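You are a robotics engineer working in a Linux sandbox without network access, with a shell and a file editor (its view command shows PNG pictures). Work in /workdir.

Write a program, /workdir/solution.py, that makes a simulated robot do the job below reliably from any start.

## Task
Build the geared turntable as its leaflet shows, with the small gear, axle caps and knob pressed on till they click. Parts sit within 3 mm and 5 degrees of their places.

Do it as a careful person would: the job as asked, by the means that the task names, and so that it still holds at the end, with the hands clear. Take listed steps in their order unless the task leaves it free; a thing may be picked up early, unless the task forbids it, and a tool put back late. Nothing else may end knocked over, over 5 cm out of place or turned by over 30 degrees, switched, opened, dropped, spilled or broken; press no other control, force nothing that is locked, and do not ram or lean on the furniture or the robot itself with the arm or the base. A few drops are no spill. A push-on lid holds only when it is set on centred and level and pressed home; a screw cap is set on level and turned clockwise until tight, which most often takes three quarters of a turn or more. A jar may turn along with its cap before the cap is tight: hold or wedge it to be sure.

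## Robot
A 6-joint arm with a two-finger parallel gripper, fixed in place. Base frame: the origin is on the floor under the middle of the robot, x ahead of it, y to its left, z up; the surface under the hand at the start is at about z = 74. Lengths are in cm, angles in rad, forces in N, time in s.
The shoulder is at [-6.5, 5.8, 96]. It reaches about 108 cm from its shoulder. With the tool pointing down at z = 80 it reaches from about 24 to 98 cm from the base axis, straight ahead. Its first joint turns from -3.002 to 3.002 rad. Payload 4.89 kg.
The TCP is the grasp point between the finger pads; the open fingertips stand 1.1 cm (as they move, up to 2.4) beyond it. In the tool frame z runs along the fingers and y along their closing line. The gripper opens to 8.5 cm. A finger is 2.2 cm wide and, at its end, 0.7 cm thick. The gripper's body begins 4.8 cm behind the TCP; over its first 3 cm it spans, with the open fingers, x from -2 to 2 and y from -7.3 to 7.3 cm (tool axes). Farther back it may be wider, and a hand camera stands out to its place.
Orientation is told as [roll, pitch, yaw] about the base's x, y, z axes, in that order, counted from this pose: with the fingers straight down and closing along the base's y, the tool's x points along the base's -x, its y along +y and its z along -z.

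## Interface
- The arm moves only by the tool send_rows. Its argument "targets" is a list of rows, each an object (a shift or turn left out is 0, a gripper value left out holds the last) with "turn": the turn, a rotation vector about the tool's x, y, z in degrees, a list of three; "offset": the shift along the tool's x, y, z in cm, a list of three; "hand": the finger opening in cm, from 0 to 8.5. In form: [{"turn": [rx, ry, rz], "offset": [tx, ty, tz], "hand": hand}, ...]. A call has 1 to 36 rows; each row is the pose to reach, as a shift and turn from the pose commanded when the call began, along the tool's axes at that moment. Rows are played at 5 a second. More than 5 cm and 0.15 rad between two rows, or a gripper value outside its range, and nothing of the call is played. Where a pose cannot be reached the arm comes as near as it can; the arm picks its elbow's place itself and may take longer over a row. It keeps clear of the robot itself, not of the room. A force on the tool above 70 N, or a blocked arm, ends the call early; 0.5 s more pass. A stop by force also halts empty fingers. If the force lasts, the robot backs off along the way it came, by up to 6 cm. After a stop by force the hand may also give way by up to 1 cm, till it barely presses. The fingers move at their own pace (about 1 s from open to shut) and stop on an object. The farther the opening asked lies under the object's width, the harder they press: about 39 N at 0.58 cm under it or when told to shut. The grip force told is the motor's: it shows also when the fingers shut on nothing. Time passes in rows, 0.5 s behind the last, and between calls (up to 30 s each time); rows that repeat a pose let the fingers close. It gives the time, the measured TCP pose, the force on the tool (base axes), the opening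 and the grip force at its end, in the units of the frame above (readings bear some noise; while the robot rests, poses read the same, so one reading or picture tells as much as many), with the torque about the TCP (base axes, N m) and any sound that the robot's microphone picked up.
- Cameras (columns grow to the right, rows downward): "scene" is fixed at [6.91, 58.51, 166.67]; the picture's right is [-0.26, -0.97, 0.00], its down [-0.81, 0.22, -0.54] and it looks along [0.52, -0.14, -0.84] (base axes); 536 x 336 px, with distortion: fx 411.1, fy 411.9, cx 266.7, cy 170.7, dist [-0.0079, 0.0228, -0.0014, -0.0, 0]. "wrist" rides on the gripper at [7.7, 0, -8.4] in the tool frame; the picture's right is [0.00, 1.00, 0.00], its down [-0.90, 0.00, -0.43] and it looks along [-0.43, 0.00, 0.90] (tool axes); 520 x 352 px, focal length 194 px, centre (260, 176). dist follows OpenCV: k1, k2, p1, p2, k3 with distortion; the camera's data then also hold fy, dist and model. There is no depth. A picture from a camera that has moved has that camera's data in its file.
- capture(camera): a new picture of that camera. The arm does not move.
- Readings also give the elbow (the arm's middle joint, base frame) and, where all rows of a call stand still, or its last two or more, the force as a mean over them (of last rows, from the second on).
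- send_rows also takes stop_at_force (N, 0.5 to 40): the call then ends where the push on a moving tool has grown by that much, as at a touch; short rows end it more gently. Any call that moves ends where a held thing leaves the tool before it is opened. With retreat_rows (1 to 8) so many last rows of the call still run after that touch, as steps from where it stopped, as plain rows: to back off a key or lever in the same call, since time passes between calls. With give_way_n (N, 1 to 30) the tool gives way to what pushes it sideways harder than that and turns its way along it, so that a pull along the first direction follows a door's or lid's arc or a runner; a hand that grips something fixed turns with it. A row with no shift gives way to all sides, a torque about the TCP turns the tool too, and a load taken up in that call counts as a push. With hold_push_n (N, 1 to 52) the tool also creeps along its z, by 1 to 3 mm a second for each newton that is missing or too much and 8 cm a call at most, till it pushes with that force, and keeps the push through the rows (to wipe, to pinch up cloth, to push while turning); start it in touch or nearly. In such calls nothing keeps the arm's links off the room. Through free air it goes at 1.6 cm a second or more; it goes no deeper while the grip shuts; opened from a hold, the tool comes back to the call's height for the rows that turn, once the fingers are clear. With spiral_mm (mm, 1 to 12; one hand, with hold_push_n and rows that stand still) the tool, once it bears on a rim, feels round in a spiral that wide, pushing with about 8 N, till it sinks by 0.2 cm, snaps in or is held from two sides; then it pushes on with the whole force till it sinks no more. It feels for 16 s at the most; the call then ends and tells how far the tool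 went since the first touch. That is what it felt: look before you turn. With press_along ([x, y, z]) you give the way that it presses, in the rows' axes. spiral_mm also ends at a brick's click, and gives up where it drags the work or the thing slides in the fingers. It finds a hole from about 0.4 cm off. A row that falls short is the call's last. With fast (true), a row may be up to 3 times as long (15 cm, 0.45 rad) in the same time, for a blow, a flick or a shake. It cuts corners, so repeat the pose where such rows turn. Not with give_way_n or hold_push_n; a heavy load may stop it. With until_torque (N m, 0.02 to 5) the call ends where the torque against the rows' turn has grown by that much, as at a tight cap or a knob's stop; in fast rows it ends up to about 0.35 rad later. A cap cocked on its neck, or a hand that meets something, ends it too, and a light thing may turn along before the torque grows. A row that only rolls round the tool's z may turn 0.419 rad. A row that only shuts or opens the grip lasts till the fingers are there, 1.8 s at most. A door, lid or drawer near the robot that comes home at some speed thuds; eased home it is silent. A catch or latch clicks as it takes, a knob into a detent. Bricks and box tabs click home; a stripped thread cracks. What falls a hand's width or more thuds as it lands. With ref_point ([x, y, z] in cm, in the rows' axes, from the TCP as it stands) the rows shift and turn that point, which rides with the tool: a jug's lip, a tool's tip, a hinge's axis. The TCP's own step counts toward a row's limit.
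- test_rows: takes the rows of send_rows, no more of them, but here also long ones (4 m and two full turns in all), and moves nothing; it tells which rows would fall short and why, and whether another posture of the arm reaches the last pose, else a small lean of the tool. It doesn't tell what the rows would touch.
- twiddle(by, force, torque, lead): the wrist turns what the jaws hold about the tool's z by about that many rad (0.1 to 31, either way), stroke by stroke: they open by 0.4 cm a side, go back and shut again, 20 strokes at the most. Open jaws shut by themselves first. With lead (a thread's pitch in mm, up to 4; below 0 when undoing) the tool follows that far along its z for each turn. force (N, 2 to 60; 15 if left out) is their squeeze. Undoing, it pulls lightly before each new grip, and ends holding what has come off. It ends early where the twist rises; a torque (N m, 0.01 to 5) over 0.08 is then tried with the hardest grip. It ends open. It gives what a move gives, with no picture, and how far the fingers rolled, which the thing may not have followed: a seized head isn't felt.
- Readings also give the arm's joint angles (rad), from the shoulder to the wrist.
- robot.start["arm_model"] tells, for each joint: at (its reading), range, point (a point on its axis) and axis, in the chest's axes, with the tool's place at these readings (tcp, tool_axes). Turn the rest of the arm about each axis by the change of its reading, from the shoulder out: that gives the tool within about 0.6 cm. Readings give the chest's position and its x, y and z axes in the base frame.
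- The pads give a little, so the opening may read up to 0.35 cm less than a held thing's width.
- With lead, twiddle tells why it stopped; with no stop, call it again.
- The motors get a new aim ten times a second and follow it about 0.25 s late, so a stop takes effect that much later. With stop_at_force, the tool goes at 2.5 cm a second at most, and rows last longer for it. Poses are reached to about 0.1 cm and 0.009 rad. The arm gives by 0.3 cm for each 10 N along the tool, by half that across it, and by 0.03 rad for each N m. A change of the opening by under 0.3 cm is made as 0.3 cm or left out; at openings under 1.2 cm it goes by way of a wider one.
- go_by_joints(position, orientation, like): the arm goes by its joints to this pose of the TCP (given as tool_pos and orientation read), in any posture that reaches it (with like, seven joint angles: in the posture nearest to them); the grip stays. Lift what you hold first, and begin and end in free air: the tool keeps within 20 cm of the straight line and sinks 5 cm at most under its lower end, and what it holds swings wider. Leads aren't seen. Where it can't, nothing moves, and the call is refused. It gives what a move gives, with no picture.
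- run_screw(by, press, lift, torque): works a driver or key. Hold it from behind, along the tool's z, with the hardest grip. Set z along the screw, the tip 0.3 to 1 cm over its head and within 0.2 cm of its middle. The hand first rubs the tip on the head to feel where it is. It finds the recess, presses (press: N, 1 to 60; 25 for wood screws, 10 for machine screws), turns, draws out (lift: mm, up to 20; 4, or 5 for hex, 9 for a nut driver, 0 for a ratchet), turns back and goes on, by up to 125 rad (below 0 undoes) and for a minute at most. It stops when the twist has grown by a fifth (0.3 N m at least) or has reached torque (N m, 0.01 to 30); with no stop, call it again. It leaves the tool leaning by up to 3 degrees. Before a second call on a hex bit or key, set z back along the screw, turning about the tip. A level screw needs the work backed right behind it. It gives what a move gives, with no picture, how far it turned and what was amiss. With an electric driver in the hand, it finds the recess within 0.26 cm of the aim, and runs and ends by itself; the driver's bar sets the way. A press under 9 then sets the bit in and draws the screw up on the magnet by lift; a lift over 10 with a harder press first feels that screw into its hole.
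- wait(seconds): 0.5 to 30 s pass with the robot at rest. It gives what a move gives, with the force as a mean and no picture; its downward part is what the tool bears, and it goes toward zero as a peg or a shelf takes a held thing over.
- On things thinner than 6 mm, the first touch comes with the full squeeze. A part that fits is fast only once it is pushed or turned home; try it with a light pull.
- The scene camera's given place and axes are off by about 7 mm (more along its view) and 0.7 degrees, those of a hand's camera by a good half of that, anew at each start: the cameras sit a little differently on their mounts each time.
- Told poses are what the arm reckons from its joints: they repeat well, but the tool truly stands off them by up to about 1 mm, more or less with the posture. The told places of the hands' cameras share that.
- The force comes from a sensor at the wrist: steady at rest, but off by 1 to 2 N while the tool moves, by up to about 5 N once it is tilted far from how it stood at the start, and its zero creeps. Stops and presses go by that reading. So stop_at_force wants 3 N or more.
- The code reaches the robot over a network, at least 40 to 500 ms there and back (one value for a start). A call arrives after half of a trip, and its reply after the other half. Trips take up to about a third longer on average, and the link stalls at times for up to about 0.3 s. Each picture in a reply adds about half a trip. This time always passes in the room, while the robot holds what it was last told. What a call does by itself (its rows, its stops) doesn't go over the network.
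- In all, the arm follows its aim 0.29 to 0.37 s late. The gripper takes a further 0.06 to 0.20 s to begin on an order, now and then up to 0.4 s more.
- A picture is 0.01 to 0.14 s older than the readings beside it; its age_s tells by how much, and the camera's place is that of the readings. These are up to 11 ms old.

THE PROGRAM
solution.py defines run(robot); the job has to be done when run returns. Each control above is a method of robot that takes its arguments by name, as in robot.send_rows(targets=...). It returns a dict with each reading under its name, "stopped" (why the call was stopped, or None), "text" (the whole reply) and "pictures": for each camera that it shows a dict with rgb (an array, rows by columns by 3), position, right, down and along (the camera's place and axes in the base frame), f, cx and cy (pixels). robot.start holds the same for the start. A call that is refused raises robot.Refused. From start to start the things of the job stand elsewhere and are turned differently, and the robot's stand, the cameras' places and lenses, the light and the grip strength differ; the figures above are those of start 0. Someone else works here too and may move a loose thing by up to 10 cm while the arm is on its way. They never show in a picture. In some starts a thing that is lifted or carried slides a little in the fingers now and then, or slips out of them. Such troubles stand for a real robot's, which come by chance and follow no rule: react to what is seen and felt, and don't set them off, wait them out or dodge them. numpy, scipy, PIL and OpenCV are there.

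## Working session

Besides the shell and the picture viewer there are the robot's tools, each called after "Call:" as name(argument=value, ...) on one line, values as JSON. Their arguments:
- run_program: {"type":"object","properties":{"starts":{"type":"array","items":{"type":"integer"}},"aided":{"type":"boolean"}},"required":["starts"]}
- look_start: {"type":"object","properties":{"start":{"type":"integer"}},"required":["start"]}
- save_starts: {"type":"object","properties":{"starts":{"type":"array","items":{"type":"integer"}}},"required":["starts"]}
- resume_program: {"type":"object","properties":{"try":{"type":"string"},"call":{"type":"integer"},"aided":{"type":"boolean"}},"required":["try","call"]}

Start 0 reads:
t: 0.0
tool_pos: [11.83, 44.55, 100.69]
orientation: [-0.001, 0.0, 0.002]
force: [0.0, 0.0, 0.0]
wrist_torque: [0.0, 0.0, 0.0]
grip_width: 8.51
grip_force: 0.1
joint angles: [1.138, -0.093, 0.0, 2.012, 1.918, 1.571, 1.136]
elbow: [3.69, -3.3, 138.31]
chest position: [0.01, -0.0, 96.0]
chest axes: [[1.0, 0.0, 0.0], [0.0, 1.0, 0.0], [0.0, 0.0, 1.0]]
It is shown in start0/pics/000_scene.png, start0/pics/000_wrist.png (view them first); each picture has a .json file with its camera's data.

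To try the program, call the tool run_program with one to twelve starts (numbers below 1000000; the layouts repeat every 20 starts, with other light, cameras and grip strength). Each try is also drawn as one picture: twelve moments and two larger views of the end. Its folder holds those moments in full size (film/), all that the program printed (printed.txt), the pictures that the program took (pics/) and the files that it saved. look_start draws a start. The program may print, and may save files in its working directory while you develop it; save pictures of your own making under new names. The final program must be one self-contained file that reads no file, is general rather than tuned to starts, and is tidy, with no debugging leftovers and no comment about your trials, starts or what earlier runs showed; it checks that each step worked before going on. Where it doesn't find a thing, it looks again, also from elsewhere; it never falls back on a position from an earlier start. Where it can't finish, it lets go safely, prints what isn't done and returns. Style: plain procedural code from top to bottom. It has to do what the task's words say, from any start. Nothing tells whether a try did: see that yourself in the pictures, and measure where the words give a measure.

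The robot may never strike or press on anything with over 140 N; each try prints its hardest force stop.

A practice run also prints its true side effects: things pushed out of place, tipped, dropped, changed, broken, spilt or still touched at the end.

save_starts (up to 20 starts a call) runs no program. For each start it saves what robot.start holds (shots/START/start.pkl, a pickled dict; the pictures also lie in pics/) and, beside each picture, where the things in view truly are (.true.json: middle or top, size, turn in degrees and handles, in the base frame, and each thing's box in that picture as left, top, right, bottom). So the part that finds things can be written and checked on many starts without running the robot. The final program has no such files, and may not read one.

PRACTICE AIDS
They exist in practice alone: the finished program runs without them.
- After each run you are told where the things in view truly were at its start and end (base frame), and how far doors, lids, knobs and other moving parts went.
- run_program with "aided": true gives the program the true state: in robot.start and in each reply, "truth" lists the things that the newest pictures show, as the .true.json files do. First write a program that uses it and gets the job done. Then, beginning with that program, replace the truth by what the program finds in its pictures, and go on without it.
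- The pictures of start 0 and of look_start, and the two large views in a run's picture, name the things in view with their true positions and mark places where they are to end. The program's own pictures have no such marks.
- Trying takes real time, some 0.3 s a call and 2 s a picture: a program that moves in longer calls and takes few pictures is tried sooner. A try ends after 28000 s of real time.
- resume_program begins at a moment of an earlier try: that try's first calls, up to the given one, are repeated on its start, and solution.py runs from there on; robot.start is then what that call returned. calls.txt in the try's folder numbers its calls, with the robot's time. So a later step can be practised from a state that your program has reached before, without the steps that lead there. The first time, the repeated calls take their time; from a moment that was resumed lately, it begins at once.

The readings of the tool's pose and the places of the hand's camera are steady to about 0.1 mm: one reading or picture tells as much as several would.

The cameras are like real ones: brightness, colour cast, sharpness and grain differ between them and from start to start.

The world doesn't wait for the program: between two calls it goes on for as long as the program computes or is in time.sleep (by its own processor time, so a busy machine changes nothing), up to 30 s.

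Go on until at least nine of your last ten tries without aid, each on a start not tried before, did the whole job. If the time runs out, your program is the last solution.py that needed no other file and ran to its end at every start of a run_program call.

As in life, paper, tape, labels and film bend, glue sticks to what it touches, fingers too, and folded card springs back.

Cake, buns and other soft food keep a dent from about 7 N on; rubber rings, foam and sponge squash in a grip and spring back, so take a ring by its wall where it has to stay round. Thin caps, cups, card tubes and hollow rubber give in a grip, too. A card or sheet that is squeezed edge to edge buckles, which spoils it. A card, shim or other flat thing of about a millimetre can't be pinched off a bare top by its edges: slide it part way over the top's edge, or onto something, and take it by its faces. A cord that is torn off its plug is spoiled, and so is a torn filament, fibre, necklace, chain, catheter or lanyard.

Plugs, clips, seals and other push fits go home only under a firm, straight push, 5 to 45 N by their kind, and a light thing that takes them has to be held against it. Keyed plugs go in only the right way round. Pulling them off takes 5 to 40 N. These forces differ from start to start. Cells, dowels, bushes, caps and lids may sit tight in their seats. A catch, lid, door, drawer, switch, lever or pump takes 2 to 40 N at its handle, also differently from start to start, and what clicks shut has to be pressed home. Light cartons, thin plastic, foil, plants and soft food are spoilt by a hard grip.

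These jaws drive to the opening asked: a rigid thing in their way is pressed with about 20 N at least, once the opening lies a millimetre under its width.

```bash
cd /workdir; ls -laR . | head -50; cat start0/pics/*.json; nproc; python3 -c "import cv2, scipy, numpy; print(cv2.__version__, scipy.__version__, numpy.__version__)"; python3 --version
```

```text
.:
total 16
drwxr-xr-x  4 agent agent 4096 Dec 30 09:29 .
drwxr-xr-x 22 root  root  4096 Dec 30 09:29 ..
drwxr-xr-x  2 agent agent 4096 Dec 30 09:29 pics
drwxr-xr-x  3 agent agent 4096 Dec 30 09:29 start0

./pics:
total 8
drwxr-xr-x 2 agent agent 4096 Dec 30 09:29 .
drwxr-xr-x 4 agent agent 4096 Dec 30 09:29 ..

./start0:
total 12
drwxr-xr-x 3 agent agent 4096 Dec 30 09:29 .
drwxr-xr-x 4 agent agent 4096 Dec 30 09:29 ..
drwxr-xr-x 2 agent agent 4096 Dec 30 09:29 pics

./start0/pics:
total 524
drwxr-xr-x 2 agent agent   4096 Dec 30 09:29 .
drwxr-xr-x 3 agent agent   4096 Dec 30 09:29 ..
-rw-r--r-- 1 agent agent    272 Jan  1  1970 000_scene.json
-rw-r--r-- 1 agent agent 277308 Jan  1  1970 000_scene.png
-rw-r--r-- 1 agent agent    192 Jan  1  1970 000_wrist.json
-rw-r--r-- 1 agent agent 239861 Jan  1  1970 000_wrist.png
{"position": [6.91, 58.51, 166.67], "right": [-0.2564, -0.9666, 0.0], "down": [-0.8144, 0.216, -0.5386], "along": [0.5205, -0.1381, -0.8426], "f": 411.1, "cx": 266.7, "cy": 170.7, "fy": 411.9, "dist": [-0.0079, 0.0228, -0.0014, -0.0, 0], "model": "radial", "age_s": 0.027}{"position": [4.08, 44.37, 109.15], "right": [-0.0012, 1.0, -0.0014], "down": [0.903, 0.0017, 0.4297], "along": [0.4297, -0.0008, -0.903], "f": 194.1, "cx": 260.0, "cy": 176.0, "age_s": 0.024}2
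4.12.0 1.16.1 2.3.5
Python 3.13.15
```

View /workdir/start0/pics/000_scene.png

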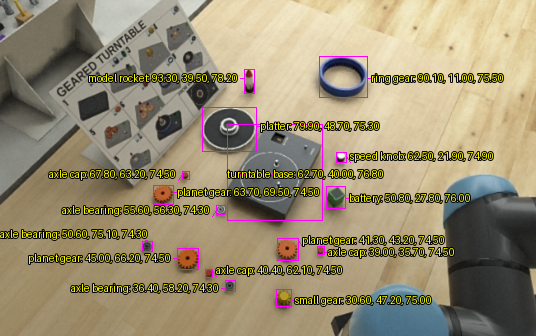

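View /workdir/start0/pics/000_wrist.png

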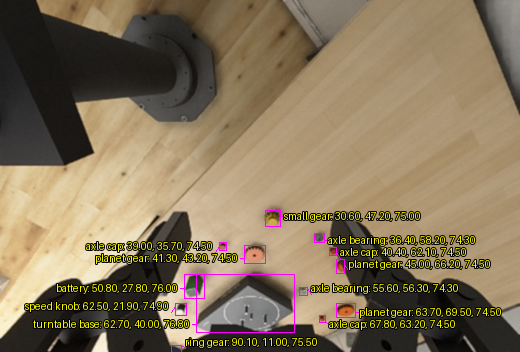

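Call:
save_starts(starts=[0,1,2,3,4,5,6,7,8,9,10,11,12,13,14,15,16,17,18,19])

```text
shots/0: start.pkl, pics/000_scene.true.json, pics/000_wrist.true.json
shots/1: start.pkl, pics/000_scene.true.json, pics/000_wrist.true.json
shots/2: start.pkl, pics/000_scene.true.json, pics/000_wrist.true.json
shots/3: start.pkl, pics/000_scene.true.json, pics/000_wrist.true.json
shots/4: start.pkl, pics/000_scene.true.json, pics/000_wrist.true.json
shots/5: start.pkl, pics/000_scene.true.json, pics/000_wrist.true.json
shots/6: start.pkl, pics/000_scene.true.json, pics/000_wrist.true.json
shots/7: start.pkl, pics/000_scene.true.json, pics/000_wrist.true.json
shots/8: start.pkl, pics/000_scene.true.json, pics/000_wrist.true.json
shots/9: start.pkl, pics/000_scene.true.json, pics/000_wrist.true.json
shots/10: start.pkl, pics/000_scene.true.json, pics/000_wrist.true.json
shots/11: start.pkl, pics/000_scene.true.json, pics/000_wrist.true.json
shots/12: start.pkl, pics/000_scene.true.json, pics/000_wrist.true.json
shots/13: start.pkl, pics/000_scene.true.json, pics/000_wrist.true.json
shots/14: start.pkl, pics/000_scene.true.json, pics/000_wrist.true.json
shots/15: start.pkl, pics/000_scene.true.json, pics/000_wrist.true.json
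shots/16: start.pkl, pics/000_scene.true.json, pics/000_wrist.true.json
shots/17: start.pkl, pics/000_scene.true.json, pics/000_wrist.true.json
shots/18: start.pkl, pics/000_scene.true.json, pics/000_wrist.true.json
shots/19: start.pkl, pics/000_scene.true.json, pics/000_wrist.true.json
```

Call:
look_start(start=1)

```text
t: 0.0
tool_pos: [36.77, 43.43, 109.2]
orientation: [0.0, 0.0, 0.0]
force: [0.0, 0.0, 0.0]
wrist_torque: [0.0, 0.0, 0.0]
grip_width: 8.51
grip_force: 0.1
joint angles: [0.7, 0.061, 0.0, 1.637, 1.698, 1.571, 0.7]
elbow: [7.61, 2.19, 138.4]
chest position: [-0.01, -0.01, 96.02]
chest axes: [[1.0, 0.0, 0.0], [0.0, 1.0, 0.0], [0.0, 0.0, 1.0]]
pictures: runs/002_start1/pics/000_scene.png, runs/002_start1/pics/000_wrist.png
```

```bash
cd /workdir; ls shots/0 shots/0/pics; python3 -c "
import json,pickle
for c in ['scene','wrist']:
    d=json.load(open(f'shots/0/pics/000_{c}.true.json'))
    print(type(d))
    for x in (d if isinstance(d,list) else d.items()): print(x)
s=pickle.load(open('shots/0/start.pkl','rb'))
for k,v in s.items():
    if k!='pictures': print(k,':',v)
for k,v in s['pictures'].items(): print(k,{a:b for a,b in v.items() if a!='rgb'}, v['rgb'].shape)
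"
```

```text
shots/0:
pics
start.pkl

shots/0/pics:
000_scene.json
000_scene.png
000_scene.true.json
000_wrist.json
000_wrist.png
000_wrist.true.json
<class 'dict'>
('time_s', 0.0)
('things', [{'name': 'turntable base', 'centre': [62.7, 40.0, 76.8], 'size': [23.0, 16.0, 5.6], 'yaw': -42.0, 'tilt': 0, 'foot_top_z': [74.0, 79.6], 'box': [227, 124, 322, 220]}, {'name': 'battery', 'centre': [50.8, 27.8, 76.0], 'size': [3.0, 3.0, 4.0], 'yaw': -162.0, 'tilt': 0, 'foot_top_z': [74.0, 78.0], 'box': [326, 186, 345, 208]}, {'name': 'axle bearing', 'centre': [36.4, 58.2, 74.3], 'size': [2.2, 2.2, 0.7], 'yaw': -94.0, 'tilt': 0, 'foot_top_z': [74.0, 74.7], 'box': [225, 280, 235, 291]}, {'name': 'planet gear', 'centre': [63.7, 69.5, 74.5], 'size': [4.8, 4.9, 1.1], 'yaw': -37.0, 'tilt': 0, 'foot_top_z': [74.0, 75.1], 'box': [153, 185, 173, 204]}, {'name': 'axle bearing', 'centre': [55.6, 56.3, 74.3], 'size': [2.2, 2.2, 0.7], 'yaw': 27.0, 'tilt': 0, 'foot_top_z': [74.0, 74.7], 'box': [216, 205, 225, 214]}, {'name': 'planet gear', 'centre': [45.0, 66.2, 74.5], 'size': [4.8, 4.9, 1.1], 'yaw': -72.0, 'tilt': 0, 'foot_top_z': [74.0, 75.1], 'box': [177, 248, 198, 269]}, {'name': 'axle bearing', 'centre': [50.6, 75.1, 74.3], 'size': [2.2, 2.2, 0.7], 'yaw': -136.0, 'tilt': 0, 'foot_top_z': [74.0, 74.7], 'box': [142, 241, 152, 251]}, {'name': 'planet gear', 'centre': [41.3, 43.2, 74.5], 'size': [4.8, 4.9, 1.1], 'yaw': 168.0, 'tilt': 0, 'foot_top_z': [74.0, 75.1], 'box': [277, 238, 298, 260]}, {'name': 'ring gear', 'centre': [90.1, 11.0, 75.5], 'size': [14.4, 14.4, 3.0], 'yaw': -103.0, 'tilt': 0, 'foot_top_z': [74.0, 77.0], 'box': [319, 56, 367, 97]}, {'name': 'platter', 'centre': [79.9, 48.7, 75.3], 'size': [15.0, 15.0, 2.6], 'yaw': -48.0, 'tilt': 0, 'foot_top_z': [74.0, 76.6], 'box': [202, 107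, 256, 151]}, {'name': 'model rocket', 'centre': [93.3, 39.5, 78.2], 'size': [3.0, 3.0, 8.5], 'yaw': -84.0, 'tilt': 0, 'foot_top_z': [74.0, 82.5], 'box': [244, 69, 254, 93]}, {'name': 'axle cap', 'centre': [67.8, 63.2, 74.5], 'size': [1.6, 1.6, 1.0], 'yaw': -83.0, 'tilt': 0, 'foot_top_z': [74.0, 75.0], 'box': [182, 171, 189, 179]}, {'name': 'axle cap', 'centre': [39.0, 35.7, 74.5], 'size': [1.6, 1.6, 1.0], 'yaw': -139.0, 'tilt': 0, 'foot_top_z': [74.0, 75.0], 'box': [317, 246, 324, 254]}, {'name': 'axle cap', 'centre': [40.4, 62.1, 74.5], 'size': [1.6, 1.6, 1.0], 'yaw': -103.0, 'tilt': 0, 'foot_top_z': [74.0, 75.0], 'box': [205, 269, 212, 277]}, {'name': 'small gear', 'centre': [30.6, 47.2, 75.0], 'size': [3.4, 3.4, 2.1], 'yaw': 75.0, 'tilt': 0, 'foot_top_z': [74.0, 76.1], 'box': [276, 289, 291, 306]}, {'name': 'speed knob', 'centre': [62.5, 21.9, 74.9], 'size': [2.4, 2.4, 1.8], 'yaw': -42.0, 'tilt': 0, 'foot_top_z': [74.0, 75.8], 'box': [336, 152, 346, 162]}])
<class 'dict'>
('time_s', 0.0)
('things', [{'name': 'turntable base', 'centre': [62.7, 40.0, 76.8], 'size': [23.0, 16.0, 5.6], 'yaw': -42.0, 'tilt': 0, 'foot_top_z': [74.0, 79.6], 'box': [196, 274, 294, 332]}, {'name': 'battery', 'centre': [50.8, 27.8, 76.0], 'size': [3.0, 3.0, 4.0], 'yaw': -162.0, 'tilt': 0, 'foot_top_z': [74.0, 78.0], 'box': [184, 274, 204, 298]}, {'name': 'axle bearing', 'centre': [36.4, 58.2, 74.3], 'size': [2.2, 2.2, 0.7], 'yaw': -94.0, 'tilt': 0, 'foot_top_z': [74.0, 74.7], 'box': [314, 233, 324, 242]}, {'name': 'planet gear', 'centre': [63.7, 69.5, 74.5], 'size': [4.8, 4.9, 1.1], 'yaw': -37.0, 'tilt': 0, 'foot_top_z': [74.0, 75.1], 'box': [336, 303, 355, 317]}, {'name': 'axle bearing', 'centre': [55.6, 56.3, 74.3], 'size': [2.2, 2.2, 0.7], 'yaw': 27.0, 'tilt': 0, 'foot_top_z': [74.0, 74.7],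 'box': [299, 287, 307, 295]}, {'name': 'planet gear', 'centre': [45.0, 66.2, 74.5], 'size': [4.8, 4.9, 1.1], 'yaw': -72.0, 'tilt': 0, 'foot_top_z': [74.0, 75.1], 'box': [336, 259, 344, 273]}, {'name': 'axle bearing', 'centre': [50.6, 75.1, 74.3], 'size': [2.2, 2.2, 0.7], 'yaw': -136.0, 'tilt': 0, 'foot_top_z': [74.0, 74.7]}, {'name': 'planet gear', 'centre': [41.3, 43.2, 74.5], 'size': [4.8, 4.9, 1.1], 'yaw': 168.0, 'tilt': 0, 'foot_top_z': [74.0, 75.1], 'box': [244, 245, 265, 263]}, {'name': 'ring gear', 'centre': [90.1, 11.0, 75.5], 'size': [14.4, 14.4, 3.0], 'yaw': -103.0, 'tilt': 0, 'foot_top_z': [74.0, 77.0], 'box': [171, 345, 181, 352]}, {'name': 'platter', 'centre': [79.9, 48.7, 75.3], 'size': [15.0, 15.0, 2.6], 'yaw': -48.0, 'tilt': 0, 'foot_top_z': [74.0, 76.6]}, {'name': 'model rocket', 'centre': [93.3, 39.5, 78.2], 'size': [3.0, 3.0, 8.5], 'yaw': -84.0, 'tilt': 0, 'foot_top_z': [74.0, 82.5]}, {'name': 'axle cap', 'centre': [67.8, 63.2, 74.5], 'size': [1.6, 1.6, 1.0], 'yaw': -83.0, 'tilt': 0, 'foot_top_z': [74.0, 75.0], 'box': [319, 315, 325, 322]}, {'name': 'axle cap', 'centre': [39.0, 35.7, 74.5], 'size': [1.6, 1.6, 1.0], 'yaw': -139.0, 'tilt': 0, 'foot_top_z': [74.0, 75.0], 'box': [219, 242, 226, 250]}, {'name': 'axle cap', 'centre': [40.4, 62.1, 74.5], 'size': [1.6, 1.6, 1.0], 'yaw': -103.0, 'tilt': 0, 'foot_top_z': [74.0, 75.0], 'box': [329, 247, 336, 255]}, {'name': 'small gear', 'centre': [30.6, 47.2, 75.0], 'size': [3.4, 3.4, 2.1], 'yaw': 75.0, 'tilt': 0, 'foot_top_z': [74.0, 76.1], 'box': [265, 210, 280, 226]}, {'name': 'speed knob', 'centre': [62.5, 21.9, 74.9], 'size': [2.4, 2.4, 1.8], 'yaw': -42.0, 'tilt': 0, 'foot_top_z': [74.0, 75.8], 'box': [175, 303, 186, 315]}])
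stopped : None
text : t: 0.0
tool_pos: [11.83, 44.55, 100.69]
orientation: [-0.001, 0.0, 0.002]
force: [0.0, 0.0, 0.0]
wrist_torque: [0.0, 0.0, 0.0]
grip_width: 8.51
grip_force: 0.1
joint angles: [1.138, -0.093, 0.0, 2.012, 1.918, 1.571, 1.136]
elbow: [3.69, -3.3, 138.31]
chest position: [0.01, -0.0, 96.0]
chest axes: [[1.0, 0.0, 0.0], [0.0, 1.0, 0.0], [0.0, 0.0, 1.0]]
t : 0.0
tool_pos : [11.83, 44.55, 100.69]
orientation : [-0.001, 0.0, 0.002]
force : [0.0, 0.0, 0.0]
wrist_torque : [0.0, 0.0, 0.0]
grip_width : 8.51
grip_force : 0.1
joint angles : [1.138, -0.093, 0.0, 2.012, 1.918, 1.571, 1.136]
elbow : [3.69, -3.3, 138.31]
chest position : [0.01, -0.0, 96.0]
chest axes : [[1.0, 0.0, 0.0], [0.0, 1.0, 0.0], [0.0, 0.0, 1.0]]
arm_model : {'at': [1.13813, -0.09285, 0.0, 2.01254, 1.91899, 1.57132, 1.13673], 'range': [[-2.96706, 2.96706], [-1.65806, 1.95477], [0.0, 0.0], [0.03491, 2.86234], [-1.15192, 4.76475], [-2.96706, 2.96706], [-3.05433, 3.05433]], 'point': [[6.0, 0.0, 0.0], [-6.53, 5.79, 0.0], [-6.53, 5.79, 0.0], [3.71, -3.29, 42.32], [19.16, 30.16, 28.92], [7.63, 35.48, 28.92], [11.83, 44.55, 18.91]], 'axis': [[0.0, 0.0, 1.0], [-0.9078, 0.4193, 0.0], [0.0, 0.0, 0.0], [-0.9078, 0.4193, 0.0], [0.9078, -0.4193, 0.0], [-0.4193, -0.9078, 0.0007], [0.0002, -0.0009, -1.0]], 'slides': [False, False, False, False, False, False, False], 'tcp': [11.83, 44.54, 4.7], 'tool_axes': [[-1.0, -0.0014, -0.0002], [-0.0014, 1.0, -0.0009], [0.0002, -0.0009, -1.0]]}
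scene {'position': array([  6.91,  58.51, 166.67]), 'right': array([-0.2564, -0.9666,  0.    ]), 'down': array([-0.8144,  0.216 , -0.5386]), 'along': array([ 0.5205, -0.1381, -0.8426]), 'f': 411.1, 'cx': 266.7, 'cy': 170.7, 'fy': 411.9, 'dist': array([-0.0079,  0.0228, -0.0014, -0.    ,  0.    ]), 'model': 'radial', 'age_s': 0.027} (336, 536, 3)
wrist {'position': array([  4.08,  44.37, 109.15]), 'right': array([-0.0012,  1.    , -0.0014]), 'down': array([0.903 , 0.0017, 0.4297]), 'along': array([ 4.297e-01, -8.000e-04, -9.030e-01]), 'f': 194.1, 'cx': 260.0, 'cy': 176.0, 'age_s': 0.024} (352, 520, 3)
```

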